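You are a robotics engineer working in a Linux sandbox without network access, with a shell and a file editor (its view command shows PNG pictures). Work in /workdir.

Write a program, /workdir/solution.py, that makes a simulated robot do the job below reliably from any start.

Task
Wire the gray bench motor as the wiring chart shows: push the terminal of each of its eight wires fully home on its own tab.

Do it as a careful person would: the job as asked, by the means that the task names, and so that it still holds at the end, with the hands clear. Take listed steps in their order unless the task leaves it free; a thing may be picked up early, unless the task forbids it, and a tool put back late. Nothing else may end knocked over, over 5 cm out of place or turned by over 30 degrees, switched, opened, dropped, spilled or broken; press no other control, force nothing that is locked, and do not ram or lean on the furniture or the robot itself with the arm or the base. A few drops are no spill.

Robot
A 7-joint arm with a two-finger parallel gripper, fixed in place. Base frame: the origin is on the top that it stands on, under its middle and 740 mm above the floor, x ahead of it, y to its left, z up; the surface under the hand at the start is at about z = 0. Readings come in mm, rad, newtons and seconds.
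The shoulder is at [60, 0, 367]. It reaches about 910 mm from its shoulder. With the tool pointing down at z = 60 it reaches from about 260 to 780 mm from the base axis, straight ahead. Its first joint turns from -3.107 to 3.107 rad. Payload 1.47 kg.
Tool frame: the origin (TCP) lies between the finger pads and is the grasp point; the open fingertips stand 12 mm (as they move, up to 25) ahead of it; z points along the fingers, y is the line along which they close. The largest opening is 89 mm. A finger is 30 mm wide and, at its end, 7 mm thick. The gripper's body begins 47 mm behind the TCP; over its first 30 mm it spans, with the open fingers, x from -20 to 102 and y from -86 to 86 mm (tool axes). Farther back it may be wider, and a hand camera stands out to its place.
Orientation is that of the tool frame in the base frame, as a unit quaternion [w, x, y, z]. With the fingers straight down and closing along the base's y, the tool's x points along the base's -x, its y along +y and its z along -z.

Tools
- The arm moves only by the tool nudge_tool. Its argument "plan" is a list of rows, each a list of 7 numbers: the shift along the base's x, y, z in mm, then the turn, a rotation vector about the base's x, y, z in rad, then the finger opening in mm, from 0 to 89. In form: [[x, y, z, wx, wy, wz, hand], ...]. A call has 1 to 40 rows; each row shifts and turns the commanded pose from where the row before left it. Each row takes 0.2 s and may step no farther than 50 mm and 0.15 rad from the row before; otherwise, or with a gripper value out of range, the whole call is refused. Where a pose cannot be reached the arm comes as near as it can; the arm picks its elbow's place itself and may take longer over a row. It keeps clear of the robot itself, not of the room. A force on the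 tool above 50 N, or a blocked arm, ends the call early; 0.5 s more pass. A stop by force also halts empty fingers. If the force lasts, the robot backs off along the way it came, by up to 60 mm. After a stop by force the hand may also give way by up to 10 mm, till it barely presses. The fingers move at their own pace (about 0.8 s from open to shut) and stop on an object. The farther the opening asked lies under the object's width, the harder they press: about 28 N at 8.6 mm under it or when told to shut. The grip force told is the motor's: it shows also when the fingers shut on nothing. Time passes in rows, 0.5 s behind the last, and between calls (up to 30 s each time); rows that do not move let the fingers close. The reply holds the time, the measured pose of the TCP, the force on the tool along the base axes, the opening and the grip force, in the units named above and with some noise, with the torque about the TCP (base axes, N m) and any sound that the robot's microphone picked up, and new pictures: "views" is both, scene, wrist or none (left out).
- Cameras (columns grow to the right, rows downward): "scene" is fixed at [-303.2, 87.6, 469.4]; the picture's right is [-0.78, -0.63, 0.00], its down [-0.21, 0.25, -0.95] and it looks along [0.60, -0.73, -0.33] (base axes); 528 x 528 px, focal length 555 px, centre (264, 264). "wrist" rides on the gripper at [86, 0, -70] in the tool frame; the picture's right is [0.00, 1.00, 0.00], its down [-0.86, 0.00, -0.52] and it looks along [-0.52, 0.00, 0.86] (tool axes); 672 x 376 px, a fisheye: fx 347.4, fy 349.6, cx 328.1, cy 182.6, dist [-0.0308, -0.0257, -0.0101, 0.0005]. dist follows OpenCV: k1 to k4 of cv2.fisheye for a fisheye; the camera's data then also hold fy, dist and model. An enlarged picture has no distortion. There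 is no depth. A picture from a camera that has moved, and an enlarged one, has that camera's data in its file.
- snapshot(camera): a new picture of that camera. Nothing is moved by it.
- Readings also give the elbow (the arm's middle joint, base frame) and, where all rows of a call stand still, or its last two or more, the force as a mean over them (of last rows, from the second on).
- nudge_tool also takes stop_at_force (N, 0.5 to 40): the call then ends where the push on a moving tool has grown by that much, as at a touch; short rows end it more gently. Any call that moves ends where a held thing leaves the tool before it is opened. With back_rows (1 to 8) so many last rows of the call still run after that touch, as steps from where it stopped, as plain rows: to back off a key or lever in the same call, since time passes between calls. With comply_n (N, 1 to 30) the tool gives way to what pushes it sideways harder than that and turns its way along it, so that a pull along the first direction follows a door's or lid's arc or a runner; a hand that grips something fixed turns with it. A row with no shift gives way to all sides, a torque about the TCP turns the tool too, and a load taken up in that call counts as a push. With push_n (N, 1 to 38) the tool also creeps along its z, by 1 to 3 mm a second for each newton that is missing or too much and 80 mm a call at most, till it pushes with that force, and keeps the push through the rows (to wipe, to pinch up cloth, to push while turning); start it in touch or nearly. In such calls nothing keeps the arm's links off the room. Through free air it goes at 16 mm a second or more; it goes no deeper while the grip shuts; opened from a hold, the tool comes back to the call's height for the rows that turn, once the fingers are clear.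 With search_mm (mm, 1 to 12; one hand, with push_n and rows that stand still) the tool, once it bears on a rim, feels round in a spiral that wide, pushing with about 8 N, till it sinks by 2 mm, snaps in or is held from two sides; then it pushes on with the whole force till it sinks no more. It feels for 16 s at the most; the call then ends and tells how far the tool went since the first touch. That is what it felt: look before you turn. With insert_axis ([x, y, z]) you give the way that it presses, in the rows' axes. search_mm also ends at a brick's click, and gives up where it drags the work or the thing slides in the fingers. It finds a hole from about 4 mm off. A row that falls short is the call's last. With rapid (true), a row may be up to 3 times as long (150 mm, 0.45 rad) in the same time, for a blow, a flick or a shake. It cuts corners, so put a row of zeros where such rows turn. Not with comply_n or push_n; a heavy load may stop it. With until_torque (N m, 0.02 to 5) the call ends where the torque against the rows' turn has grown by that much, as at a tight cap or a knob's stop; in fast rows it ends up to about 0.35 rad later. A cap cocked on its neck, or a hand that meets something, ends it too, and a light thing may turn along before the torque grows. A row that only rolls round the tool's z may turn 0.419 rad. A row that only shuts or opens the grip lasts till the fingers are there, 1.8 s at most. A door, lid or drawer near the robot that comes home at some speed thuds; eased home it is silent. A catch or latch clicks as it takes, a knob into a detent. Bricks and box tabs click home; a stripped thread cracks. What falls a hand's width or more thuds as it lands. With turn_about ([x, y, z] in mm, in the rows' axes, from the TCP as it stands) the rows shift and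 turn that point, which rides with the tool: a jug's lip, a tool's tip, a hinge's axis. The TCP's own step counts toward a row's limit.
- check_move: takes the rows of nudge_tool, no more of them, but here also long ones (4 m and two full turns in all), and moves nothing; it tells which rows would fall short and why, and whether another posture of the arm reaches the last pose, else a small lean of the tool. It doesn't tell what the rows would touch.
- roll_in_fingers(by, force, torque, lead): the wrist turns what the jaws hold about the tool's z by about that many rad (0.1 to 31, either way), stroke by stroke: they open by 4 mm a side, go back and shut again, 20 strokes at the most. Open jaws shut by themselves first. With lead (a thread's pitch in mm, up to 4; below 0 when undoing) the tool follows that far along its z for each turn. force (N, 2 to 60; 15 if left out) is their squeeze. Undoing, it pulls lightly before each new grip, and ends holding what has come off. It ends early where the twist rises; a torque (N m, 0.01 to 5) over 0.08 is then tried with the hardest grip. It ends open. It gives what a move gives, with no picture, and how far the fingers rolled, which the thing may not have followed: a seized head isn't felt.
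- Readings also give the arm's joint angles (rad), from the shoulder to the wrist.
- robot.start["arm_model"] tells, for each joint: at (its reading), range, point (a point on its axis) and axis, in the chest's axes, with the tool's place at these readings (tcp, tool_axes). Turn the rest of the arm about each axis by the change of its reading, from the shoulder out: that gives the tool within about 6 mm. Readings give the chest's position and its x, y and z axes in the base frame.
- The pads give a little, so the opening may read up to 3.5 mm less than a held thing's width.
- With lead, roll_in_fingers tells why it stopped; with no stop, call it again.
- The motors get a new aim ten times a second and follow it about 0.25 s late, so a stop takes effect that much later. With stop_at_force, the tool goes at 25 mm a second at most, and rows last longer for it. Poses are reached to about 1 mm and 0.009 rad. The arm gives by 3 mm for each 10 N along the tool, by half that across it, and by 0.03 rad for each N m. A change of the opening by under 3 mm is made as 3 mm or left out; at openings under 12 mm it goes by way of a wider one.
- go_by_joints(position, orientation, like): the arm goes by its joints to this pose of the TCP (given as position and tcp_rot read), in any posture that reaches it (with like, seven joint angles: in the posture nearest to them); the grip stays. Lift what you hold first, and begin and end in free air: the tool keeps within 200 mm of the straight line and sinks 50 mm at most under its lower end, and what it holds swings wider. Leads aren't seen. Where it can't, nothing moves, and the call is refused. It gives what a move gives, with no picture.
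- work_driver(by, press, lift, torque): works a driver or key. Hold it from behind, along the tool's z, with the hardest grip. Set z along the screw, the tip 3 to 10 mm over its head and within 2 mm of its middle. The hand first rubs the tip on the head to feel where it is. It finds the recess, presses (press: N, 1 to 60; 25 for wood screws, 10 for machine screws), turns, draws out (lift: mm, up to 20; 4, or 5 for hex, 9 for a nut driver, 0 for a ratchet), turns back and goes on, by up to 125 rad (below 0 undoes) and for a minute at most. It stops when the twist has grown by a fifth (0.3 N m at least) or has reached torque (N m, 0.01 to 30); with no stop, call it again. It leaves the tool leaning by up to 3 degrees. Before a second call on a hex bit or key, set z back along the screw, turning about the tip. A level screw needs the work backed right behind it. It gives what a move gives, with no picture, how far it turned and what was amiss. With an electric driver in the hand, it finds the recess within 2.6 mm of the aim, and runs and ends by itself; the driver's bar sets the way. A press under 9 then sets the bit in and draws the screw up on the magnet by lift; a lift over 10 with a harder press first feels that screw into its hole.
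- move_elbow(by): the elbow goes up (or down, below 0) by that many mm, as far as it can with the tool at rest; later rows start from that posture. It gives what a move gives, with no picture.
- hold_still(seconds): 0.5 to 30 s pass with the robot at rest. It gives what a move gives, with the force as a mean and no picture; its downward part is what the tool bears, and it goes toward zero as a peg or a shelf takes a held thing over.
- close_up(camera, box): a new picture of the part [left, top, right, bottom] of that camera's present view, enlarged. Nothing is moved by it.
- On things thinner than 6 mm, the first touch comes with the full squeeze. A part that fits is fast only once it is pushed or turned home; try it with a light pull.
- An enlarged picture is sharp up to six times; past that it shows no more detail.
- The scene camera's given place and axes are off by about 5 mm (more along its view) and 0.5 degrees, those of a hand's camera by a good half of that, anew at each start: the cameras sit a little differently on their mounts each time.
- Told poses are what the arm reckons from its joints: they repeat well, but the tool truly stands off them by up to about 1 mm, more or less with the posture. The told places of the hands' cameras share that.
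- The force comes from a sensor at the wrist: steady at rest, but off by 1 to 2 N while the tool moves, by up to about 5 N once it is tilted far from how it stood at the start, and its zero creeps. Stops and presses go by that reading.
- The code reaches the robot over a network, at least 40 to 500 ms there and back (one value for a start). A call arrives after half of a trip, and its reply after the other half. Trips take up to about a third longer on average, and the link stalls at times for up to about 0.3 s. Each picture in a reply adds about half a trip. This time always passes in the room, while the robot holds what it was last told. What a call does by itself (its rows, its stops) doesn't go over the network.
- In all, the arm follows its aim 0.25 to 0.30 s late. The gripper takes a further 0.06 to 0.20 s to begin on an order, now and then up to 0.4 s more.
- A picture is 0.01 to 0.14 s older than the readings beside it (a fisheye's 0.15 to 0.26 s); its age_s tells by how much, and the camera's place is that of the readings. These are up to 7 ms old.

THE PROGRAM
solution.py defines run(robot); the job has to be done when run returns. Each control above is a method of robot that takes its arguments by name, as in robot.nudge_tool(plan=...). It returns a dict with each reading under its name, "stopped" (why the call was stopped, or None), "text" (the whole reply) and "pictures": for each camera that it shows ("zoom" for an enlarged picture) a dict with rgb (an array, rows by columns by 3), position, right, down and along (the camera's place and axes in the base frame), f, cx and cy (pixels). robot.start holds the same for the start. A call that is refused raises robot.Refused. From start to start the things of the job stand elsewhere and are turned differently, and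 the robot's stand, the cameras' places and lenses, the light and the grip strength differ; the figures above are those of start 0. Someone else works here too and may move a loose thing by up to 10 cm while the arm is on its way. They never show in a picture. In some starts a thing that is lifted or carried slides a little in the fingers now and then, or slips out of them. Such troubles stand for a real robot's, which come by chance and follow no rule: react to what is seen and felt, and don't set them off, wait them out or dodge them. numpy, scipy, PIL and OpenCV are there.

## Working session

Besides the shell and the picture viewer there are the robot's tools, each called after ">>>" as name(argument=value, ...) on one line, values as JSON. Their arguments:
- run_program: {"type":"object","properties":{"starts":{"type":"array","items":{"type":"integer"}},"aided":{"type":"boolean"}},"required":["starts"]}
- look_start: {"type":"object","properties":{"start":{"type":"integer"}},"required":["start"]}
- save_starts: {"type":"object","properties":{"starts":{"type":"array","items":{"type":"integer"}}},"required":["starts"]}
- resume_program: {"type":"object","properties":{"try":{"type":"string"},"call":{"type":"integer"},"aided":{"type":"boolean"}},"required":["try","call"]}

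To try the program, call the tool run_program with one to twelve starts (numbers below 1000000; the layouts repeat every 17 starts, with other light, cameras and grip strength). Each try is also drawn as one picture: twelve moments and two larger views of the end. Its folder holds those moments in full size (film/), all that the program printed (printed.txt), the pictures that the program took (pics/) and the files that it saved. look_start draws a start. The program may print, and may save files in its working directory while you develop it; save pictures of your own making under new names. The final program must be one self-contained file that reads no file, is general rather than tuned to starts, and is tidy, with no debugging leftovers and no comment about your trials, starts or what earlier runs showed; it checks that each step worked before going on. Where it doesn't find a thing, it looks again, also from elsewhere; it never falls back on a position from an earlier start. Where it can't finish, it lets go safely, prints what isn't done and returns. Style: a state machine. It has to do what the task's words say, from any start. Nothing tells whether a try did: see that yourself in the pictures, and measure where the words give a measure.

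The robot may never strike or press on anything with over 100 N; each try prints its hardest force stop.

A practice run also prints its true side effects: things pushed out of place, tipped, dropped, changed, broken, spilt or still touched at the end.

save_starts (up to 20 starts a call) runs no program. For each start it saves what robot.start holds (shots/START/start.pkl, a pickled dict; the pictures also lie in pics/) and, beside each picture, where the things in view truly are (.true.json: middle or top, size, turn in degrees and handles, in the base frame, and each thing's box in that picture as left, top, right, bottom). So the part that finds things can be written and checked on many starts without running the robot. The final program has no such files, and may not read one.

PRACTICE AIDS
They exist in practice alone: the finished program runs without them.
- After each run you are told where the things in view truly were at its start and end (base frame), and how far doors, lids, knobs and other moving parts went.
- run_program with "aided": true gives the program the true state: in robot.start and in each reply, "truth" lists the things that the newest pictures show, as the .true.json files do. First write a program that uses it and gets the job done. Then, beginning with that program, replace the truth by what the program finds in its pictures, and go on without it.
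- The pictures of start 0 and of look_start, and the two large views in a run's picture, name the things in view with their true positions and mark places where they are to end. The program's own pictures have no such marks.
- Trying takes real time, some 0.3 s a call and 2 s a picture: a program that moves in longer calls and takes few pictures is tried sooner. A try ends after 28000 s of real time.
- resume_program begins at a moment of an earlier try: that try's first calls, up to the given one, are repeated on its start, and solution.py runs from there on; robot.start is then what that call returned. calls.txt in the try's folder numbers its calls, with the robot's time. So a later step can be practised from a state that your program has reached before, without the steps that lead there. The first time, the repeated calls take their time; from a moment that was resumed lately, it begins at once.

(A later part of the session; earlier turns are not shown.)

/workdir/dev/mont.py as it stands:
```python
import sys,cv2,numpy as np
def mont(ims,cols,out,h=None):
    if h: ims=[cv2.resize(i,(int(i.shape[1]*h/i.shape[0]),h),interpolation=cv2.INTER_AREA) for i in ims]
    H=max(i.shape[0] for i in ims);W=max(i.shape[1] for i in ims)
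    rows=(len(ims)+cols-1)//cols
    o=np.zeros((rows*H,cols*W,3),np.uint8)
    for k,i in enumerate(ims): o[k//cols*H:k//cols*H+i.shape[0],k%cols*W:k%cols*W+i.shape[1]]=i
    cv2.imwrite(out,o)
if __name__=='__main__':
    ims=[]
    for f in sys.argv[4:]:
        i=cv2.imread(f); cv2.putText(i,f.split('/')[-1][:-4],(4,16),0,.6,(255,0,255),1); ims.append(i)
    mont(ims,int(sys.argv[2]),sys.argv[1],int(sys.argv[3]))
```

```bash
cd /workdir && ls && ls src dev runs && wc -l src/*.py && cat src/10_model.py
```

```text
__pycache__
dev
pics
runs
shots
solution.py
src
start0
v
dev:
base.py
build.sh
cal0.npy
cal0.py
cal1.py
cal2.py
cal3.py
col.py
cu.py
devtail.py
exp.py
fit0.py
geo.py
len.py
lib.py
mont.py
show.py
sv.py

runs:
002_start10
003_start0
004_start0
005_start0
006_start0
007_start0
008_start0
009_start0
010_start0
011_start0
012_start0
013_start15
014_start10
014_start14
014_start2
014_start4
014_start6
014_start9
015_start1
015_start10
015_start11
015_start15
015_start2
015_start3
015_start6
015_start9
016_start0
016_start10
016_start15
016_start4
016_start6
016_start9

src:
10_model.py
20_motor.py
30_colours.py
40_terminals.py
50_plan.py
60_arm.py
70_job.py
90_run.py
  236 src/10_model.py
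  139 src/20_motor.py
   58 src/30_colours.py
  126 src/40_terminals.py
  138 src/50_plan.py
  118 src/60_arm.py
  310 src/70_job.py
    2 src/90_run.py
 1127 total
"""Wires the bench motor: every spade terminal goes onto the tab that the chart gives for its colour.

Lengths are in mm and angles in degrees unless a name says otherwise. Once the motor is found, all
places are in the motor frame: its origin is on the table under the middle of the lower row of tabs,
x points into the motor, y to the left and z up.
"""
import itertools
from dataclasses import dataclass
from functools import lru_cache

import cv2
import numpy as np
from scipy import ndimage
from scipy.optimize import least_squares
from scipy.spatial import cKDTree
from scipy.spatial.transform import Rotation


# ---------------------------------------------------------------- geometry

class Pose:
    """A rigid transform."""

    def __init__(self, p=(0, 0, 0), R=None):
        self.p = np.array(p, float)
        self.R = np.eye(3) if R is None else np.array(R, float)

    def __call__(self, points):
        return np.asarray(points, float) @ self.R.T + self.p

    def __matmul__(self, other):
        return Pose(self(other.p), self.R @ other.R)

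    def inverse(self):
        return Pose(-self.p @ self.R, self.R.T)

    def shifted(self, by):
        return Pose(self.p + by, self.R)

    def at_height(self, z):
        return Pose([self.p[0], self.p[1], z], self.R)

    def varied(self, change):
        """This pose after a shift and a rotation vector (rad), both in its own axes."""
        return self @ Pose(change[:3], Rotation.from_rotvec(change[3:6]).as_matrix())


def turn(axis, angle):
    return Rotation.from_euler(axis, angle, degrees=True).as_matrix()


def turn_between(start, end):
    return Rotation.from_matrix(end @ start.T).as_rotvec()


def bearing(vector):
    return float(np.degrees(np.arctan2(vector[1], vector[0])))


def wrapped(angle, around=0.0):
    return (angle - around + 180) % 360 - 180 + around


def unit(vector):
    return vector / (np.linalg.norm(vector, axis=-1, keepdims=True) + 1e-12)


def facing(yaw, tilt=0.0):
    """Tool axes with the fingers down and the camera looking along yaw; tilt swings the tips ahead."""
    return turn('z', yaw) @ turn('y', -tilt) @ np.diag([-1.0, 1.0, -1.0])


def corners(box):
    """The corners of a box (x0, x1, y0, y1, z0, z1)."""
    return np.array(list(itertools.product(box[0:2], box[2:4], box[4:6])), float)


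# ---------------------------------------------------------------- the shapes of motor, terminal and hand

# Feet of the tabs in the chart's order: the lower row from the left, then the upper row from the left.
TABS = np.array([[0, 45, 56], [0, 15, 56], [0, -15, 56], [0, -45, 56],
                 [0, 58, 98], [0, 28, 98], [0, -2, 98], [0, -34, 98]], float)
TAB_NAMES = ['START', 'COM', 'RUN', 'CAP', 'LINE', 'NEUT', 'LINK', 'GND']
TAB_MIDDLES = TABS + [-2.5, 0, 0]
TAB_PLATE = corners((0, 0.05, -5.75, 5.75, -3.6, 3.6))
TAB_BLADE = np.vstack([corners((-8.1, 0, -3.05, 3.05, -0.45, 0.45)), corners((-9.55, -9.5, -2, 2, -0.25, 0.25))])
TAB_STRAP = corners((0, 0.05, 0, 30, -1.7, 1.7)) + TABS[6]
MOTOR_BOXES = [(5, 170, -105, 105, 25, 132), (25, 170, -125, 125, 0, 165), (-1, 6, -62, 72, 43, 125)]

# A terminal's frame lies at its middle, with x toward its mouth and y across its width.
HALF_LENGTH, HALF_WIDTH, HALF_HEIGHT = 13.5, 5.3, 3.3
SLEEVE = corners((-2.5, HALF_LENGTH, -HALF_WIDTH, HALF_WIDTH, -HALF_HEIGHT, HALF_HEIGHT))
BARREL = np.array([turn('x', angle) @ [x, 3.2, 0] for x in (-HALF_LENGTH, -2.5) for angle in range(0, 360, 30)])


def fingertip(opening):
    """How far the fingertips stand ahead of the TCP; they swing on links of 55 mm."""
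    return float(np.sqrt(55 ** 2 - (opening / 2 - 8.5) ** 2) - 29.8)


def hand_boxes(opening):
    """The hand as boxes in the tool frame; the first two are the finger plates."""
    half, tip = opening / 2, fingertip(opening)
    one_side = [(15, half, half + 7, tip - 37, tip),
                (7.5, half + 7, half + 14, tip - 37, tip - 5),
                (14, half + 1, half + 17, -47, tip - 35),
                (8, half + 17, half + 27, -47, tip - 39),
                (8, half + 27, half + 39, -47, tip - 48),
                (7, half + 39, min(half + 53, 86), -62, tip - 57)]
    boxes = [(-x, x, *sorted((side * y0, side * y1)), z0, z1)
             for x, y0, y1, z0, z1 in one_side for side in (1, -1)]
    return np.array(boxes + [(-30, 30, -55, 55, -70, -47), (-34, 34, -55, 55, -110, -70),
                             (-42, 42, -55, 55, -240, -110), (-58, -30, -19, 19, -120, -81),
                             (69, 103, -22, 22, -96, -61), (34, 85, -6, 6, -140, -85)])


# ---------------------------------------------------------------- cameras

class View:
    """A picture with the pose of its camera and, for the wrist camera, of the hand in front of it."""

    def __init__(self, picture, camera, tool=None, opening=None):
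        self.picture, self.camera, self.tool, self.opening = picture, camera, tool, opening
        self.rgb = picture['rgb']
        self.height, self.width = self.rgb.shape[:2]

    def project(self, points, camera=None):
        lens = self.picture
        x, y, z = np.moveaxis((camera or self.camera).inverse()(points), -1, 0)
        if lens.get('model') == 'fisheye':
            radius = np.hypot(x, y) + 1e-9
            scale = self._distorted(np.arctan2(radius, z)) / radius
        else:
            scale = 1 / np.maximum(z, 1.0)
        return np.stack([lens['cx'] + lens['f'] * x * scale,
                         lens['cy'] + lens.get('fy', lens['f']) * y * scale], -1)

    def _distorted(self, angle):
        return angle * np.polyval([*self.picture['dist'][::-1], 1], angle ** 2)

    def rays(self, pixels):
        lens = self.picture
        flat = (np.asarray(pixels, float) - [lens['cx'], lens['cy']]) / [lens['f'], lens.get('fy', lens['f'])]
        ahead = np.ones(flat.shape[:-1])
        if lens.get('model') == 'fisheye':
            radius, angles = np.linalg.norm(flat, axis=-1) + 1e-9, np.linspace(0, 1.25, 200)
            ahead = radius / np.tan(np.interp(radius, self._distorted(angles), angles))
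        return unit(np.concatenate([flat, ahead[..., None]], -1)) @ self.camera.R.T

    def on_level(self, pixels, z):
        """Where the pixels' rays come down to the height z."""
        rays = self.rays(pixels)
        return self.camera.p + rays * ((z - self.camera.p[2]) / np.minimum(rays[..., 2:], -1e-3))

    def scale(self, point):
        """Pixels for each mm at a point."""
        return self.picture['f'] / max(self.camera.inverse()(point)[2], 1.0)

    def covered(self, solids, margin=0):
        """The mask of the pixels that these convex solids cover."""
        mask = np.zeros((self.height, self.width), np.uint8)
        for solid in solids:
            pixels = np.clip(self.project(solid) - 0.5, -1e5, 1e5)
            cv2.fillConvexPoly(mask, cv2.convexHull(np.round(pixels * 8).astype(np.int32)), 1, shift=3)
        return cv2.dilate(mask, disc(margin)) > 0

    def hand(self):
        """The parts of the hand that stand in the picture."""
        return [self.tool(corners(box)) for box in hand_boxes(self.opening)[:13]]


def disc(radius):
    size = 2 * int(round(radius)) + 1
    return cv2.getStructuringElement(cv2.MORPH_ELLIPSE, (size, size))


def sample(image, pixels, outside=0.0):
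    """Values of an image between its pixels, whose middles lie at half numbers."""
    return ndimage.map_coordinates(np.asarray(image, np.float32), [pixels[..., 1] - 0.5, pixels[..., 0] - 0.5],
                                   order=1, cval=outside)


def outline(view, solids, hidden=(), gap=3.0):
    """Points on the seen outline of a union of convex solids, and the outline's normals in the picture."""
    shapes = []
    for solid in [*solids, *hidden]:
        pixels = view.project(solid)
        ring = cv2.convexHull(pixels.astype(np.float32), returnPoints=False)[:, 0]
        sides = np.roll(pixels[ring], -1, 0) - pixels[ring]
        normals = unit(sides[:, ::-1] * [1, -1])
        normals *= np.sign(((pixels[ring] - pixels.mean(0)) * normals).sum())
        shapes.append((solid[ring], np.linalg.norm(sides, axis=1), normals, (normals * pixels[ring]).sum(1)))
    points, directions, owners = [], [], []
    for index, (ring, lengths, normals, _) in enumerate(shapes[:len(solids)]):
        for start, end, length, normal in zip(ring, np.roll(ring, -1, 0), lengths, normals):
            count = min(int(length / gap), 60)
            points += [start + (end - start) * (k + 1) / (count + 1) for k in range(count)]
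            directions += [normal] * count
            owners += [index] * count
    points, directions = np.reshape(points, (-1, 3)), np.reshape(directions, (-1, 2))
    pixels = view.project(points)
    seen = ((pixels > 4) & (pixels < [view.width - 4, view.height - 4])).all(1)
    for index, (_, _, normals, offsets) in enumerate(shapes):
        margin = 1.5 if index < len(solids) else 4.0
        seen &= ((pixels @ normals.T - offsets).max(1) > margin) | (np.array(owners) == index)
    return points[seen], directions[seen]


def falling_edges(image, pixels, normals, reach):
    """The steepest fall of the image along each normal: its pixel and its slope."""
    steps = np.arange(-reach - 1, reach + 1.01, 0.5)
    profiles = sample(image, pixels[:, None] + steps[None, :, None] * normals[:, None])
    fall = -2 * ndimage.gaussian_filter1d(profiles, 1.5, axis=1, order=1, mode='nearest')
    rows, best = np.arange(len(pixels)), fall[:, 1:-1].argmax(1) + 1
    before, peak, after = fall[rows, best - 1], fall[rows, best], fall[rows, best + 1]
    fraction = np.clip((after - before) / np.maximum(2 * (2 * peak - before - after), 1e-9), -1, 1)
    return pixels + (steps[best] + 0.5 * fraction)[:, None] * normals, peak


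def edge_misses(view, camera, points, normals, pixels):
    """How far the points lie outside the edges found for them."""
    return ((view.project(points, camera) - pixels) * normals).sum(1)


def softened(misses, size):
    """Residuals for a least-squares fit in which misses far above this size count for little."""
    return misses / (1 + (misses / size) ** 2) ** 0.35


def peaks(image, radius, floor, count):
    """The pixels of the strongest local maxima."""
    rows, columns = np.nonzero((image >= cv2.dilate(image, disc(radius))) & (image > floor))
    order = np.argsort(-image[rows, columns])[:count]
    return np.stack([columns[order], rows[order]], 1) + 0.5
```

```bash
cd /workdir && cat src/50_plan.py src/60_arm.py
```

```text
# ---------------------------------------------------------------- planning grasps

STICK_OUT = 25.5        # from the TCP to the mouth of a held terminal; keeps the fingers off the upper tabs
HOLD_DEPTH = 22.5       # from the TCP down to the axis of a held terminal
FLOOR_GAP = 0.6         # under the fingertips while they shut
CLEARANCE = 2.0


@dataclass
class Grasp:
    """Where the hand shuts on a terminal."""
    tool: Pose
    opening: float
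    width: float            # what the fingers should then hold
    landing: Pose           # where they come down, before they slide along the table to tool
    cost: float = 0.0


def lattice(box, step):
    spans = [np.linspace(low, high, int(np.ceil((high - low) / step)) + 1) for low, high in np.reshape(box, (3, 2))]
    return np.stack(np.meshgrid(*spans), -1).reshape(-1, 3)


TERMINAL_POINTS = np.vstack([lattice((-2.5, HALF_LENGTH, -HALF_WIDTH, HALF_WIDTH, -HALF_HEIGHT, HALF_HEIGHT), 7),
                             lattice((-HALF_LENGTH, -6, -2.7, 2.7, -2.7, 2.7), 6)])
MOTOR_POINTS = np.vstack([*(TAB_BLADE + foot for foot in TABS),
                          lattice((0, 0, -62, 72, 43, 125), 7), lattice((5, 5, -105, 105, 25, 132), 7),
                          lattice((25, 25, -130, 130, 0, 140), 10), lattice((50, 140, -130, 130, 163, 163), 20)])


def is_upper(tab):
    return bool(TABS[tab, 2] > TABS[0, 2])


def seat(tab):
    """The pose of a terminal that is fully home on this tab."""
    return Pose(TABS[tab] - [HALF_LENGTH, 0, 0])


def obstacles(terminals):
    return np.vstack([MOTOR_POINTS, *(terminal(TERMINAL_POINTS) for terminal in terminals)])


def clearance(tool, opening, points, approach=80.0):
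    """The least distance from these points to the hand, which comes in that far along its fingers."""
    boxes = hand_boxes(opening)
    local = tool.inverse()(points)[:, None]
    gaps = np.maximum(boxes[:, 0::2] - [0, 0, approach] - local, local - boxes[:, 1::2])
    return float(np.linalg.norm(np.maximum(gaps, 0), axis=2).min())


def finger_height(tool, opening):
    """The height of the fingers' lowest corner."""
    return min(tool(corners(box))[:, 2].min() for box in hand_boxes(opening)[:2])


def covered_area(local, x_range, y_range):
    """How many square mm of a strip on both sides of the x axis have a point above or below them."""
    x, y = local[:, 0], abs(local[:, 1])
    cells = local[(x > x_range[0]) & (x < x_range[1]) & (y >= y_range[0]) & (y < y_range[1]), :2] // 2
    return 4.0 * len(np.unique(cells @ [1, 1000]))


def crowding(grasp, own, foreign):
    """How much wire would get under the fingers, between them, or in the way of their slide."""
    half = grasp.opening / 2
    fingers, gap = (half, half + 7), (0, half)
    back = grasp.landing.inverse()
    own, foreign, slide = back(own), back(foreign), back(grasp.tool.p)[0]
    return (covered_area(np.vstack([own, foreign]), (-15, 15), fingers) + 2 * covered_area(foreign, (-15, 15), gap)
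            + 0.3 * covered_area(foreign, (min(slide, 0) - 15, max(slide, 0) + 15), (0, half + 7)))


def side_tool(terminal, reverse):
    """The tool's pose for holding a terminal by its sides, with the camera behind it or, reversed, ahead of it."""
    heading, rise, _ = attitude(terminal)
    rise = float(np.clip(rise, -25, 25))
    R = facing(heading + 180, -rise) if reverse else facing(heading, rise)
    tool = Pose(terminal([HALF_LENGTH - STICK_OUT, 0, 0]) - HOLD_DEPTH * R[:, 2], R)
    return tool.shifted([0, 0, max(FLOOR_GAP - finger_height(tool, 17), 0)])


def side_grasps(terminal, reverse):
    tool = side_tool(terminal, reverse)
    for slide in (0, 10, -10, 20, -20, 35, -35):
        for opening, aside in ((17, 0), (14, 0), (19, 2), (19, -2), (23, 4), (23, -4)):
            at = tool @ Pose([0, aside, 0])
            cost = abs(opening - 17) + (8 + 0.2 * abs(slide)) * (slide != 0)
            yield Grasp(at, opening, 2 * HALF_WIDTH, at.shifted(slide * unit(at.R[:, 0] * [1, 1, 0])), cost)


def end_grasps(terminal):
    """Holds from mouth to barrel, just above the wire; leaning back, they reach close to the motor."""
    heading, opening = attitude(terminal)[0], 35.0
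    for yaw in (heading + 90, heading - 90):
        for tilt, along, cost in ((3, 0, 0), (4, -7, 2), (12, 10, 10), (18, 10.5, 14), (24, 11, 18), (30, 11, 22)):
            R = facing(yaw, tilt)
            tool = Pose(terminal.p - [0, 0, 1.1] - R @ [along, 0, fingertip(2 * HALF_LENGTH)], R)
            yield Grasp(tool, opening, 2 * HALF_LENGTH, tool, 60 + cost)


def best_grasp(grasps, points, own, foreign, extra_cost):
    """The cheapest of these grasps that keeps the hand clear of the points, or None."""
    grasps = list(grasps)
    own, foreign = (wire[np.linalg.norm(wire[:, :2] - grasps[0].tool.p[:2], axis=1) < 70] for wire in (own, foreign))
    for grasp in grasps:
        weight = 1.0 if grasp.width < HALF_LENGTH else 0.1
        grasp.cost += weight * crowding(grasp, own, foreign) + extra_cost(grasp)
    for grasp in sorted(grasps, key=lambda grasp: grasp.cost):
        halfway = grasp.tool.shifted((grasp.landing.p - grasp.tool.p) / 2)
        if all(clearance(tool, grasp.opening, points) >= CLEARANCE for tool in (grasp.tool, halfway, grasp.landing)):
            return grasp
    return None


def resting_place(terminal, grasp, root, points, foreign, reversible):
    """Where to take the hand so that the terminal held by this grasp lies free for a hold by its sides."""
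    heading = attitude(terminal)[0]
    reach = max(np.linalg.norm(terminal.p - root) + 10, 120)
    spots = []
    for place in lattice((-220, -44, -144, 144, 0, 0), 8):
        way = np.linalg.norm(place[:2] - terminal.p[:2])
        if way > 12 and np.linalg.norm(place - root) < reach:
            near = foreign[np.linalg.norm(foreign[:, :2] - place[:2], axis=1) < 48]
            for swing in (0, 30, -30, 60, -60):
                local = lying(place, heading + swing).inverse()(near)
                cost = covered_area(local, (-30, 16), (0, 18)) + 0.2 * covered_area(local, (-38, 30), (0, 26))
                spots.append((cost + 0.6 * way + abs(swing), swing, place))
    for _, swing, place in sorted(spots, key=lambda spot: spot[0]):
        tool = lying(place, heading + swing) @ Pose(terminal.p, turn('z', heading)).inverse() @ grasp.tool
        # The wire's spring turns and shifts the terminal when it is let go.
        sprung = [lying(place + [3, 0, 0], heading + swing + error) for error in (0, -15, 15)]
        if (all(clearance(side_tool(pose, reversible), 17, points) >= CLEARANCE for pose in sprung)
                and clearance(tool, grasp.opening, points) >= CLEARANCE):
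            return tool
    return None


# ---------------------------------------------------------------- the arm

class Blocked(Exception):
    """A move through free air did not arrive."""


class Arm:
    """The robot's controls and readings in a frame of choice."""

    def __init__(self, robot):
        self.robot, self.reading = robot, robot.start
        self.frame, self.mount = Pose(), np.zeros(6)
        self.opening = 89.0
        self.lens = robot.start['pictures'].get('wrist') or robot.snapshot(camera='wrist')['pictures']['wrist']
        self.eye = self.pose.inverse() @ self.told_camera(self.lens)

    @staticmethod
    def told_camera(picture):
        return Pose(picture['position'], Rotation.from_matrix(
            np.stack([picture['right'], picture['down'], picture['along']], 1)).as_matrix())

    @property
    def pose(self):
        told = Pose(self.reading['position'], Rotation.from_quat(np.roll(self.reading['tcp_rot'], -1)).as_matrix())
        return self.frame.inverse() @ told

    @property
    def force(self):
        return np.asarray(self.reading.get('mean force', self.reading['ft_force'])) @ self.frame.R

    @property
    def width(self):
        return self.reading['width']

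    def twist(self, pose):
        """About the angle that the last joint has with the tool at this pose."""
        placed = self.frame @ pose
        return wrapped(180 + bearing(placed.p - [60, 0, 0]) - bearing(-placed.R[:, 0]))

    def swing(self, start, target, twist):
        """The turn about the vertical from start to target that the last joint allows from this twist."""
        options = [self.twist(target) + full for full in (-360, 0, 360)]
        chosen = min(options, key=lambda option: abs(option - twist) + 15 * max(abs(option) - 175, 0))
        return wrapped(bearing(target.R[:, 0]) - bearing(start.R[:, 0]), twist - chosen)

    def follow(self, poses, **options):
        """Steps the commanded pose as from the first pose through the others; returns why it stopped."""
        rows = [[*(self.frame.R @ (b.p - a.p)), *(self.frame.R @ turn_between(a.R, b.R)), self.opening]
                for a, b in zip(poses, poses[1:])]
        for first in range(0, len(rows), 40):
            self.reading = self.robot.nudge_tool(plan=np.array(rows[first:first + 40]).tolist(), **options)
            if self.reading['stopped']:
                break
        return self.reading['stopped']

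    def path(self, targets, pace=40.0):
        """Poses from the present one along straight lines through the targets, at most pace apart."""
        poses = [self.pose]
        twist = wrapped(self.twist(self.pose), np.degrees(self.reading['joint angles'][6]))
        for target in targets:
            start = poses[-1]
            swing = self.swing(start, target, twist)
            twist = wrapped(self.twist(target), twist - swing)
            lean = turn_between(start.R, turn('z', -swing) @ target.R)
            angle = abs(np.radians(swing)) + np.linalg.norm(lean)
            count = int(max(np.linalg.norm(target.p - start.p) / pace, angle / 0.13)) + 1
            poses += [Pose(start.p + (target.p - start.p) * share,
                           turn('z', swing * share) @ Rotation.from_rotvec(lean * share).as_matrix() @ start.R)
                      for share in np.arange(1, count + 1) / count]
        return poses

    def move(self, *targets, opening=None, pace=40.0):
        """Goes through free air."""
        self.opening = self.opening if opening is None else opening
        stopped = self.follow(self.path(targets, pace))
        if stopped or not self.is_at(targets[-1]):
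            raise Blocked(stopped or 'the arm fell short of its aim')

    def is_at(self, target):
        return (np.linalg.norm(self.pose.p - target.p) < 4
                and np.linalg.norm(turn_between(self.pose.R, target.R)) < 0.06)

    def feel(self, target, force, pace=4.0):
        """Goes slowly toward the target; returns whether it met something on the way."""
        return bool(self.follow(self.path([target], pace), stop_at_force=force))

    def nudge(self, shift, pace=2.0, rotation=(0, 0, 0)):
        """Shifts and turns (rad) the commanded pose, also while the tool bears on something."""
        count = int(np.linalg.norm(shift) / pace) + 1
        return self.follow([Pose().varied(np.r_[shift, rotation] * k / count) for k in range(count + 1)])

    def grip(self, opening):
        self.opening = opening
        self.nudge((0, 0, 0))

    def rest(self, seconds=0.5):
        self.reading = self.robot.hold_still(seconds=seconds)

    def view(self, picture):
        camera = self.frame.inverse() @ self.told_camera(picture).varied(self.mount)
        return View(picture, camera, self.pose, self.width)

    def as_told(self, view):
        """The view in the base frame, without the correction of the camera's mount."""
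        return View(view.picture, self.told_camera(view.picture), self.frame @ view.tool, view.opening)

    def look(self, points):
        """An enlarged wrist picture that holds these points, taken with the arm at rest."""
        self.rest()
        whole = View(self.lens, (self.pose @ self.eye).varied(self.mount))
        pixels, size = whole.project(points), np.array([whole.width, whole.height])
        half = np.clip(np.ptp(pixels, axis=0).max() / 2, 45, 200)
        middle = np.clip((pixels.min(0) + pixels.max(0)) / 2, [half, 30], size - [half, 30])
        reach = np.minimum(half, np.minimum(middle, size - middle))
        box = [int(value) for value in (*(middle - reach), *(middle + reach))]
        return self.view(self.robot.close_up(camera='wrist', box=box)['pictures']['zoom'])
```

```bash
cd /workdir && cat src/70_job.py src/90_run.py dev/devtail.py dev/build.sh dev/lib.py
```

```text
# ---------------------------------------------------------------- the job

TRAVEL_HEIGHT = 450.0
BOARD = corners((-10, 0, -62, 72, 45, 108))
BENCH = corners((-236, 0, -150, 150, 0, 20))
CHART = corners((215, 290, -190, 200, 150, 345))
BOARD_POSES = [Pose([-110, 0, 200], facing(0)), Pose([-75, -45, 120], facing(35)), Pose([-75, 55, 120], facing(-35)),
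               Pose([-50, 5, 100], facing(0)), Pose([-55, 5, 90], facing(0, 25))]
FINGER_POSE = Pose([-150, 0, 200], facing(0, -20))
CHART_POSES = [Pose([-170, 0, 300], facing(0, 45)), Pose([-210, 0, 360], facing(0, 40)),
               Pose([-130, 30, 260], facing(-4, 55))]
SURVEY_POSES = [Pose([-52, -85, 220], facing(0, -25)), Pose([-52, 85, 220], facing(0, -25)),
                Pose([-195, 0, 195], facing(0, 7))]
SURVEY_SHIFTS = [(0, 0, 0), (-20, -160, 0), (-20, 160, 0), (-130, -70, 0), (-130, 90, 0), (-10, 0, 40)]
TRIES_PER_WIRE = 8
PUSH_LIMIT = 28.0


class GiveUp(Exception):
    """The job cannot be finished."""


class Job:
    """The state machine: each state is a method that returns the next one."""

    def __init__(self, robot):
        self.robot, self.arm = robot, Arm(robot)
        self.palette = self.table = self.bench = None
        self.seated = set()
        self.loose = {}             # tab: pose of its terminal, as last surveyed
        self.order = []             # tabs, those with the short wires first
        self.tries = [0] * len(TABS)
        self.tab = self.grasp = self.rest = self.hold = None
        self.misses = 0

    def run(self):
        state = self.find_motor
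        while state:
            note('==', state.__name__, self.tab)  #DEV
            state = state()

    # -- getting to know the bench

    def travel(self, place, yaw, tilt):
        """Goes high over everything on the bench, round the base, to a place in the base frame."""
        start = self.arm.pose
        first, last = bearing(start.p), bearing(place)
        radius = min(np.linalg.norm(start.p[:2]), np.linalg.norm(place[:2]), 480)
        arc = [Pose(turn('z', angle) @ [max(radius, 330), 0, TRAVEL_HEIGHT], turn('z', angle - first) @ start.R)
               for angle in np.linspace(first, last, int(abs(last - first) / 20) + 2)]
        self.arm.move(*arc, Pose([*place[:2], TRAVEL_HEIGHT], facing(yaw, tilt)), opening=89.0)

    def board_near(self, place):
        """Looks at a place from several sides for the terminal board."""
        for side in (55, -55, 0):
            eye = np.r_[place, 0] - turn('z', bearing(place) + side) @ [190, 0, 0]
            yaw = bearing(place) + (65 if side >= 0 else -65)
            try:
                self.travel(eye - facing(yaw, -20) @ self.arm.eye.p, yaw, -20)
            except Blocked:
                continue
            frame = find_board(self.arm.look(np.r_[place, 0] + corners((-170, 170, -170, 170, 50, 50))))
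            if frame:
                return frame
        return None

    def find_motor(self):
        arm, views, tried = self.arm, [], []
        home = bearing(arm.pose.p)
        for angle in (None, 0, -55, 55, -110, 110):
            if angle is not None:
                angle = float(np.clip(home + angle, -150, 150))
                self.travel(turn('z', angle) @ [400, 0, 0], angle + 75, -20)
                arm.rest()
            for camera in ('scene', 'wrist'):
                views.append(arm.view(self.robot.snapshot(camera=camera)['pictures'][camera]))
            for place in wire_fans(views):
                if all(np.linalg.norm(place - earlier) > 60 for earlier in tried):
                    tried.append(place)
                    frame = self.board_near(place)
                    if frame:
                        arm.frame = frame
                        return self.calibrate
        raise GiveUp('the motor was not found')

    def calibrate(self):
        arm = self.arm
        calibration = Calibration(arm.frame)
        arm.move(BOARD_POSES[0].at_height(380))
        for pose in BOARD_POSES:
            arm.move(pose, pace=30)
            calibration.add_board(arm.as_told(arm.look(BOARD)))
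            arm.frame, arm.mount = calibration.frame, calibration.mount
        arm.move(FINGER_POSE, opening=17.0)
        calibration.add_fingers(arm.as_told(arm.look(arm.pose(corners((-15, 15, -20, 20, -10, 25))))))
        arm.frame, arm.mount = calibration.frame, calibration.mount
        self.table = np.median(arm.look(BENCH).rgb.reshape(-1, 3), axis=0)
        return self.read_chart

    def read_chart(self):
        for pose in CHART_POSES:
            self.arm.move(pose, opening=89.0)
            chart = read_swatches(self.arm.look(CHART))
            if chart:
                self.palette = Palette(*chart, self.table)
                return self.survey
        raise GiveUp('the chart could not be read')

    # -- choosing a terminal

    @property
    def due(self):
        """The tabs that may be wired next: the lower row comes first."""
        waiting = [tab for tab in range(len(TABS)) if tab not in self.seated]
        return [tab for tab in waiting if TABS[tab, 2] == TABS[waiting[0], 2]]

    def survey(self):
        if not self.due:
            return self.inspect
        for shift in SURVEY_SHIFTS:
            views = []
            for pose in SURVEY_POSES:
                self.arm.move(pose.shifted(shift), opening=89.0)
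                views.append(self.arm.look(BENCH + [*shift[:2], 0]))
            self.bench = Survey(views, self.palette, BENCH + [*shift[:2], 0])
            found = {tab: self.bench.terminal(tab) for tab in range(len(TABS)) if tab not in self.seated}
            self.loose = {tab: pose for tab, pose in found.items() if pose}
            note('loose', {tab: (*pose.p.round().astype(int).tolist(), *np.round(attitude(pose)).astype(int).tolist()) for tab, pose in self.loose.items()})  #DEV
            self.order += sorted(set(self.loose) - set(self.order), key=lambda tab: -self.loose[tab].p[0])
            if any(tab in self.loose for tab in self.due):
                return self.choose
        raise GiveUp('a terminal was not found')

    def surroundings(self, tab):
        """What the hand must not hit, the terminal's own wire, and the other wires."""
        others = [seat(other) for other in self.seated] + [pose for other, pose in self.loose.items() if other != tab]
        own = self.bench.points[tab]
        own = own[np.linalg.norm(own[:, :2] - self.loose[tab].p[:2], axis=1) > 17]
        return obstacles(others), own, np.vstack([wire for other, wire in enumerate(self.bench.points) if other != tab])

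    def grasp_for(self, tab, to_plug):
        """The best grasp for plugging a terminal in, or for just moving it."""
        terminal = self.loose[tab]
        grasps = list(side_grasps(terminal, False))
        if is_upper(tab) or not to_plug:
            grasps += side_grasps(terminal, True)
        if not to_plug:
            grasps += end_grasps(terminal)

        def strain(grasp):
            twist = self.arm.twist(grasp.tool)
            after = twist + attitude(terminal)[0] * to_plug
            return 2 * max(abs(twist) - 165, abs(after) - 165, 0)
        return best_grasp(grasps, *self.surroundings(tab), strain)

    def plan(self, tab, to_plug):
        """Sets the grasp and, for a terminal that is only moved, its resting place; returns whether there are any."""
        self.tab, self.grasp, self.rest = tab, self.grasp_for(tab, to_plug), None
        if self.grasp and not to_plug:
            points, own, foreign = self.surroundings(tab)
            coming = [lattice((-110, -30, y - 3, y + 3, 0, 0), 2) for _, y, z in TABS if z < TABS[tab, 2]]
            root = own[np.argmax(own[:, 0] - abs(own[:, 2] - 40))]
            self.rest = resting_place(self.loose[tab], self.grasp, root, points, np.vstack([foreign, *coming]),
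                                      is_upper(tab))
            note('rest', root, self.rest and (self.rest.p, round(bearing(-self.rest.R[:, 0]))))  #DEV
        note('plan', tab, to_plug, self.grasp and (round(self.grasp.cost), self.grasp.opening, self.grasp.landing.p - self.grasp.tool.p))  #DEV
        return bool(self.grasp and (to_plug or self.rest))

    def choose(self):
        tabs = [tab for tab in self.order if tab in self.loose and self.tries[tab] < TRIES_PER_WIRE]
        for tab in tabs:
            wired_before = obstacles(seat(other) for other in range(len(TABS)) if TABS[other, 2] < TABS[tab, 2])
            room = max(clearance(side_tool(self.loose[tab], reverse), 17, wired_before)
                       for reverse in {False, is_upper(tab)})
            if room < CLEARANCE and self.plan(tab, False):
                return self.approach
        due = [tab for tab in tabs if tab in self.due]
        grasps = [self.grasp_for(tab, True) for tab in due]
        costs = {tab: grasp.cost + 40 * rank for rank, (tab, grasp) in enumerate(zip(due, grasps)) if grasp}
        note('costs', costs)  #DEV
        if costs and self.plan(min(costs, key=costs.get), True) or any(self.plan(tab, False) for tab in due):
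            return self.approach
        raise GiveUp('no way was found to take a terminal')

    # -- taking it

    def approach(self):
        """Looks at the chosen terminal from close by and plans the grasp again from that."""
        arm, tab, terminal = self.arm, self.tab, self.loose[self.tab]
        self.tries[tab] += 1
        hover = self.grasp.tool @ Pose([0, 0, -55])
        arm.move(hover.at_height(max(hover.p[2], 150)), opening=max(self.grasp.opening, 30))
        arm.move(hover, pace=20)
        view = arm.look(terminal.p + corners((-38, 38, -38, 38, 0, 0)))
        flat = terminal.p[2] < HALF_HEIGHT + 0.3 and abs(attitude(terminal)[1]) < 2
        seen, agreement = fit_terminal([Silhouette(view, self.palette, tab, terminal.p)], terminal,
                                       LYING_POSE if flat else RAISED_POSE)
        note('close look', seen.p, np.round(attitude(seen), 1), seen.p - terminal.p, round(agreement, 2))  #DEV
        self.loose[tab] = seen
        self.bench.narrow(view)
        if agreement < 0.4 or not self.plan(tab, self.rest is None):
            return self.withdraw
        return self.pick

    def pick(self):
        arm, grasp = self.arm, self.grasp
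        arm.move(grasp.landing @ Pose([0, 0, -50]), opening=grasp.opening)
        arm.move(grasp.landing @ Pose([0, 0, -10]), pace=10)
        arm.rest()
        if finger_height(grasp.tool, grasp.opening) > 2 * FLOOR_GAP or grasp.width > HALF_LENGTH:
            arm.feel(grasp.landing, 8, 2)
        else:
            if not arm.feel(grasp.landing.shifted([0, 0, 1.5]), 4, 3):
                arm.feel(grasp.landing.shifted([0, 0, -3.5]), 3, 0.5)
            arm.nudge([0, 0, FLOOR_GAP])
        note('down', arm.pose.p - grasp.landing.p)  #DEV
        if arm.pose.p[2] > grasp.tool.p[2] + 3.2:
            return self.withdraw
        if np.linalg.norm(grasp.tool.p - grasp.landing.p) > 1 and arm.feel(grasp.tool.at_height(arm.pose.p[2]), 6):
            return self.withdraw
        arm.grip(0.0 if grasp.width < HALF_LENGTH else grasp.width - 5)
        self.hold = arm.pose.inverse() @ self.loose[self.tab]
        self.hold.p[1] = 0
        if abs(arm.width - grasp.width) > 1.5:
            arm.grip(grasp.opening)
            return self.withdraw
        return self.set_down if self.rest else self.carry

    def set_down(self):
        arm = self.arm
        lifted = arm.pose @ Pose([0, 0, -14])
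        arm.move(lifted, pace=5)
        dev_look(self)  #DEV
        arm.move(self.rest.shifted([0, 0, 14]), pace=10)
        arm.feel(self.rest.shifted([0, 0, 0.4]), 4, 3)
        dev_look(self)  #DEV
        arm.grip(self.grasp.opening)
        return self.withdraw

    def withdraw(self):
        arm = self.arm
        arm.move(arm.pose @ Pose([0, 0, -30]), pace=8)
        arm.move(arm.pose @ Pose([0, 0, -90]), pace=20)
        return self.survey

    # -- plugging it in

    def check_hold(self):
        """Measures how the terminal sits in the fingers."""
        view = self.arm.look(self.arm.pose(corners((-32, 15, -18, 18, 15, 28))))
        guess = view.tool @ self.hold
        seen, agreement = fit_terminal([Silhouette(view, self.palette, self.tab, guess.p)], guess, HELD_POSE)
        measured = view.tool.inverse() @ seen
        note('hold', self.hold.p, measured.p, np.round(attitude(seen), 1), round(agreement, 2), dev_truth(self, view))  #DEV
        return measured

    def carry(self):
        arm = self.arm
        reverse = self.hold.R[0, 0] > 0
        self.hold = Pose(self.hold.p, facing(180 * reverse).T)
        home = seat(self.tab) @ self.hold.inverse()
        height = home.p[2] + 28
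        arm.move(arm.pose.shifted([0, 0, 30]), pace=10)
        self.check_hold()
        arm.move(arm.pose.at_height(height), Pose([-75, home.p[1], height], home.R), pace=22)
        arm.move(home.shifted([-24, 0, 20]), home.shifted([-16, 0, 0]), pace=12)
        self.check_hold()
        return self.push

    def push(self):
        arm = self.arm
        home = seat(self.tab) @ self.hold.inverse()
        arm.move(home.shifted([-12, 0, 0]))
        aim = home.p.copy()
        arm.nudge(aim - arm.pose.p)
        lean, snapped = np.zeros(3), False
        for _ in range(10):
            snapped = snapped or bool(arm.reading.get('heard'))
            force = arm.force
            if -force[0] > (16 if snapped else PUSH_LIMIT):
                break
            step = np.array([3.5, 0.3 * force[1], 0.2 * force[2]])
            error = turn_between(arm.pose.R, home.R)
            arm.nudge(step, 1.5, error)
            aim, lean = aim + step, lean + error
        pushed = arm.pose.p
        arm.nudge(pushed - aim, 4, -lean)
        relaxed, zero = arm.pose.p, arm.force[0]
        arm.nudge([-3, 0, 0], 3.5)
        pull = arm.force[0] - zero
        note('pushed', snapped, pushed - home.p, relaxed - home.p, 'pull', round(pull, 1), round(arm.pose.p[0] - relaxed[0], 1))  #DEV
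        arm.nudge([3, 0, 0], 3.5)
        self.seated.add(self.tab)
        return self.release

    def release(self):
        arm = self.arm
        arm.grip(16.0)
        at = arm.pose
        arm.move(at.shifted([-4, 0, 12]), pace=6)
        arm.move(at.shifted([-30, 0, 35]), at.shifted([-40, 0, 0]).at_height(190), pace=20)
        return self.survey

    def inspect(self):
        for pose in BOARD_POSES[:1]:
            self.arm.move(pose, opening=89.0)
            self.arm.look(BOARD + corners((-40, 0, 0, 0, 0, 0)))
        return None


def run(robot):
    Job(robot).run()


# ---- development wrapper
import pickle as _pk, traceback as _tb, time as _tm
_LOG = open('log.txt', 'w', buffering=1)
_ST = dict(n=0, job=None, calls=0)
np.set_printoptions(suppress=True, precision=2, linewidth=200)
def note(*a):
    j = _ST['job']
    print(f"[{j.arm.reading['time_s'] if j else 0:.0f}s c{_ST['calls']}]", *a, file=_LOG)
class _Rec:
    def __init__(s, r): s._r = r; s.start = r.start; s.Refused = r.Refused; s.truth = r.start.get('truth')
    def __getattr__(s, k):
        f = getattr(s._r, k)
        def g(**kw):
            o = f(**kw); _ST['calls'] += 1
            if o.get('truth') and o.get('pictures'): s.truth = o['truth']
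            if k == 'nudge_tool' and _ST['job']:
                a = _ST['job'].arm; a.reading = o; P = a.pose
                print(f"   c{_ST['calls']} n{len(kw['plan'])} w{kw['plan'][-1][6]:.0f}", P.p.round(1), f"yaw{bearing(-P.R[:,0]):.1f} tilt{np.degrees(np.arcsin(-P.R[2,0])):.1f}", 'F', a.force.round(1), o['width'], o['grip_force'], f"j7={o['joint angles'][6]:.2f}", o.get('heard') or '', (o['stopped'] or '')[:70], file=_LOG)
            return o
        return g
_view = Arm.view
def _rview(self, picture):
    v = _view(self, picture); _ST['n'] += 1
    _pk.dump(dict(picture=picture, camera=(v.camera.p, v.camera.R), tool=(v.tool.p, v.tool.R), opening=v.opening, frame=(self.frame.p, self.frame.R), mount=self.mount, truth=self.robot.truth), open(f"v{_ST['n']:03d}.pkl", 'wb'))
    note('view', _ST['n'])
    return v
Arm.view = _rview
def run(robot):
    j = Job(_Rec(robot)); _ST['job'] = j
    try:
        (DEVMAIN if 'DEVMAIN' in globals() else Job.run)(j)
    except Exception:
        note(_tb.format_exc()); print(_tb.format_exc()[-600:])
    note('END cpu', _tm.process_time())
_NAMES='yellow brown red orange black white blue green'.split()
def dev_truth(j, view):
    t=[t for t in (j.robot.truth or []) if t['name']==_NAMES[j.tab]+' spade terminal']
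    if not t: return None
    return 'TRUE', (j.arm.frame @ view.tool).inverse()(t[0]['centre']), t[0]['tilt']
def dev_look(j):
    v=j.arm.look(j.arm.pose(corners((-32, 25, -40, 40, 15, 28)))); note('devlook', dev_truth(j, v))
#!/bin/bash
# build.sh dev [extra.py] | final
cd /workdir
if [ "$1" = final ]; then cat src/*.py | grep -v '#DEV' > solution.py; else cat src/*.py dev/devtail.py $2 > solution.py; fi
python -m py_compile solution.py && wc -l solution.py
import glob,sys,pickle,json
sys.path.insert(0,'/workdir/dev')
from mont import mont
def note(*a): print(*a)
for _f in sorted(glob.glob('/workdir/src/[0-8]*.py')): exec(compile(open(_f).read(),_f,'exec'))
np.set_printoptions(suppress=True,precision=2,linewidth=170)
def cam_pose(c): return Pose(c['position'],np.stack([c['right'],c['down'],c['along']],1))
def true_frame(things):
    T={t['name']:t for t in things}
    w=np.array(max(T['white motor wire']['corners'],key=lambda p:p[2])); r=np.array(max(T['yellow motor wire']['corners'],key=lambda p:p[2]))
    H=round((bearing(w-r)-90)/90)*90; R=turn('z',H); o=w-R@[4.5,82.5,0]; o[2]=0
    return Pose(o,R)
def things(s):
    L=[]
    for f in glob.glob(f'/workdir/shots/{s%17}/pics/*.true.json'): L+=json.load(open(f))['things']
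    return L
def rundir(r): return glob.glob(f'/workdir/runs/{r}')[0]
def lv(run,n):
    d=pickle.load(open(f'{rundir(run)}/v{n:03d}.pkl','rb')); v=View(d['picture'],Pose(*d['camera']),Pose(*d['tool']),d['opening']); v.frame=Pose(*d['frame']); v.mount=d['mount']; v.truth=d['truth']; return v
def bgr(v): return np.ascontiguousarray(v.rgb[...,::-1])
def dots(im,px,col=(255,0,255),r=0):
    for p in np.reshape(px,(-1,2)): cv2.circle(im,(int(p[0]),int(p[1])),r,col,-1)
    return im
def label(im,t): cv2.putText(im,str(t),(4,24),0,.9,(255,0,255),2); return im
def show(ims,cols,h=None): mont(ims,cols,'/workdir/v/a.png',h)
NAMES='yellow brown red orange black white blue green'.split()
COLS=np.array([(0,220,220),(40,60,120),(0,0,255),(0,140,255),(0,0,0),(255,255,255),(255,0,0),(0,180,0),(170,170,170)],np.uint8)
def paint(l): return COLS[l]
def plan(S):
    im=np.full((672,672,3),170,np.uint8)
    for k,P in enumerate(S.points):
        c=tuple(int(x) for x in COLS[k]); dots(im,np.stack([336+2*P[:,1],460+2*P[:,0]],1),c,1); dots(im,np.stack([336+2*P[:,1],668-2*P[:,2]],1),c,1)
    return im
```

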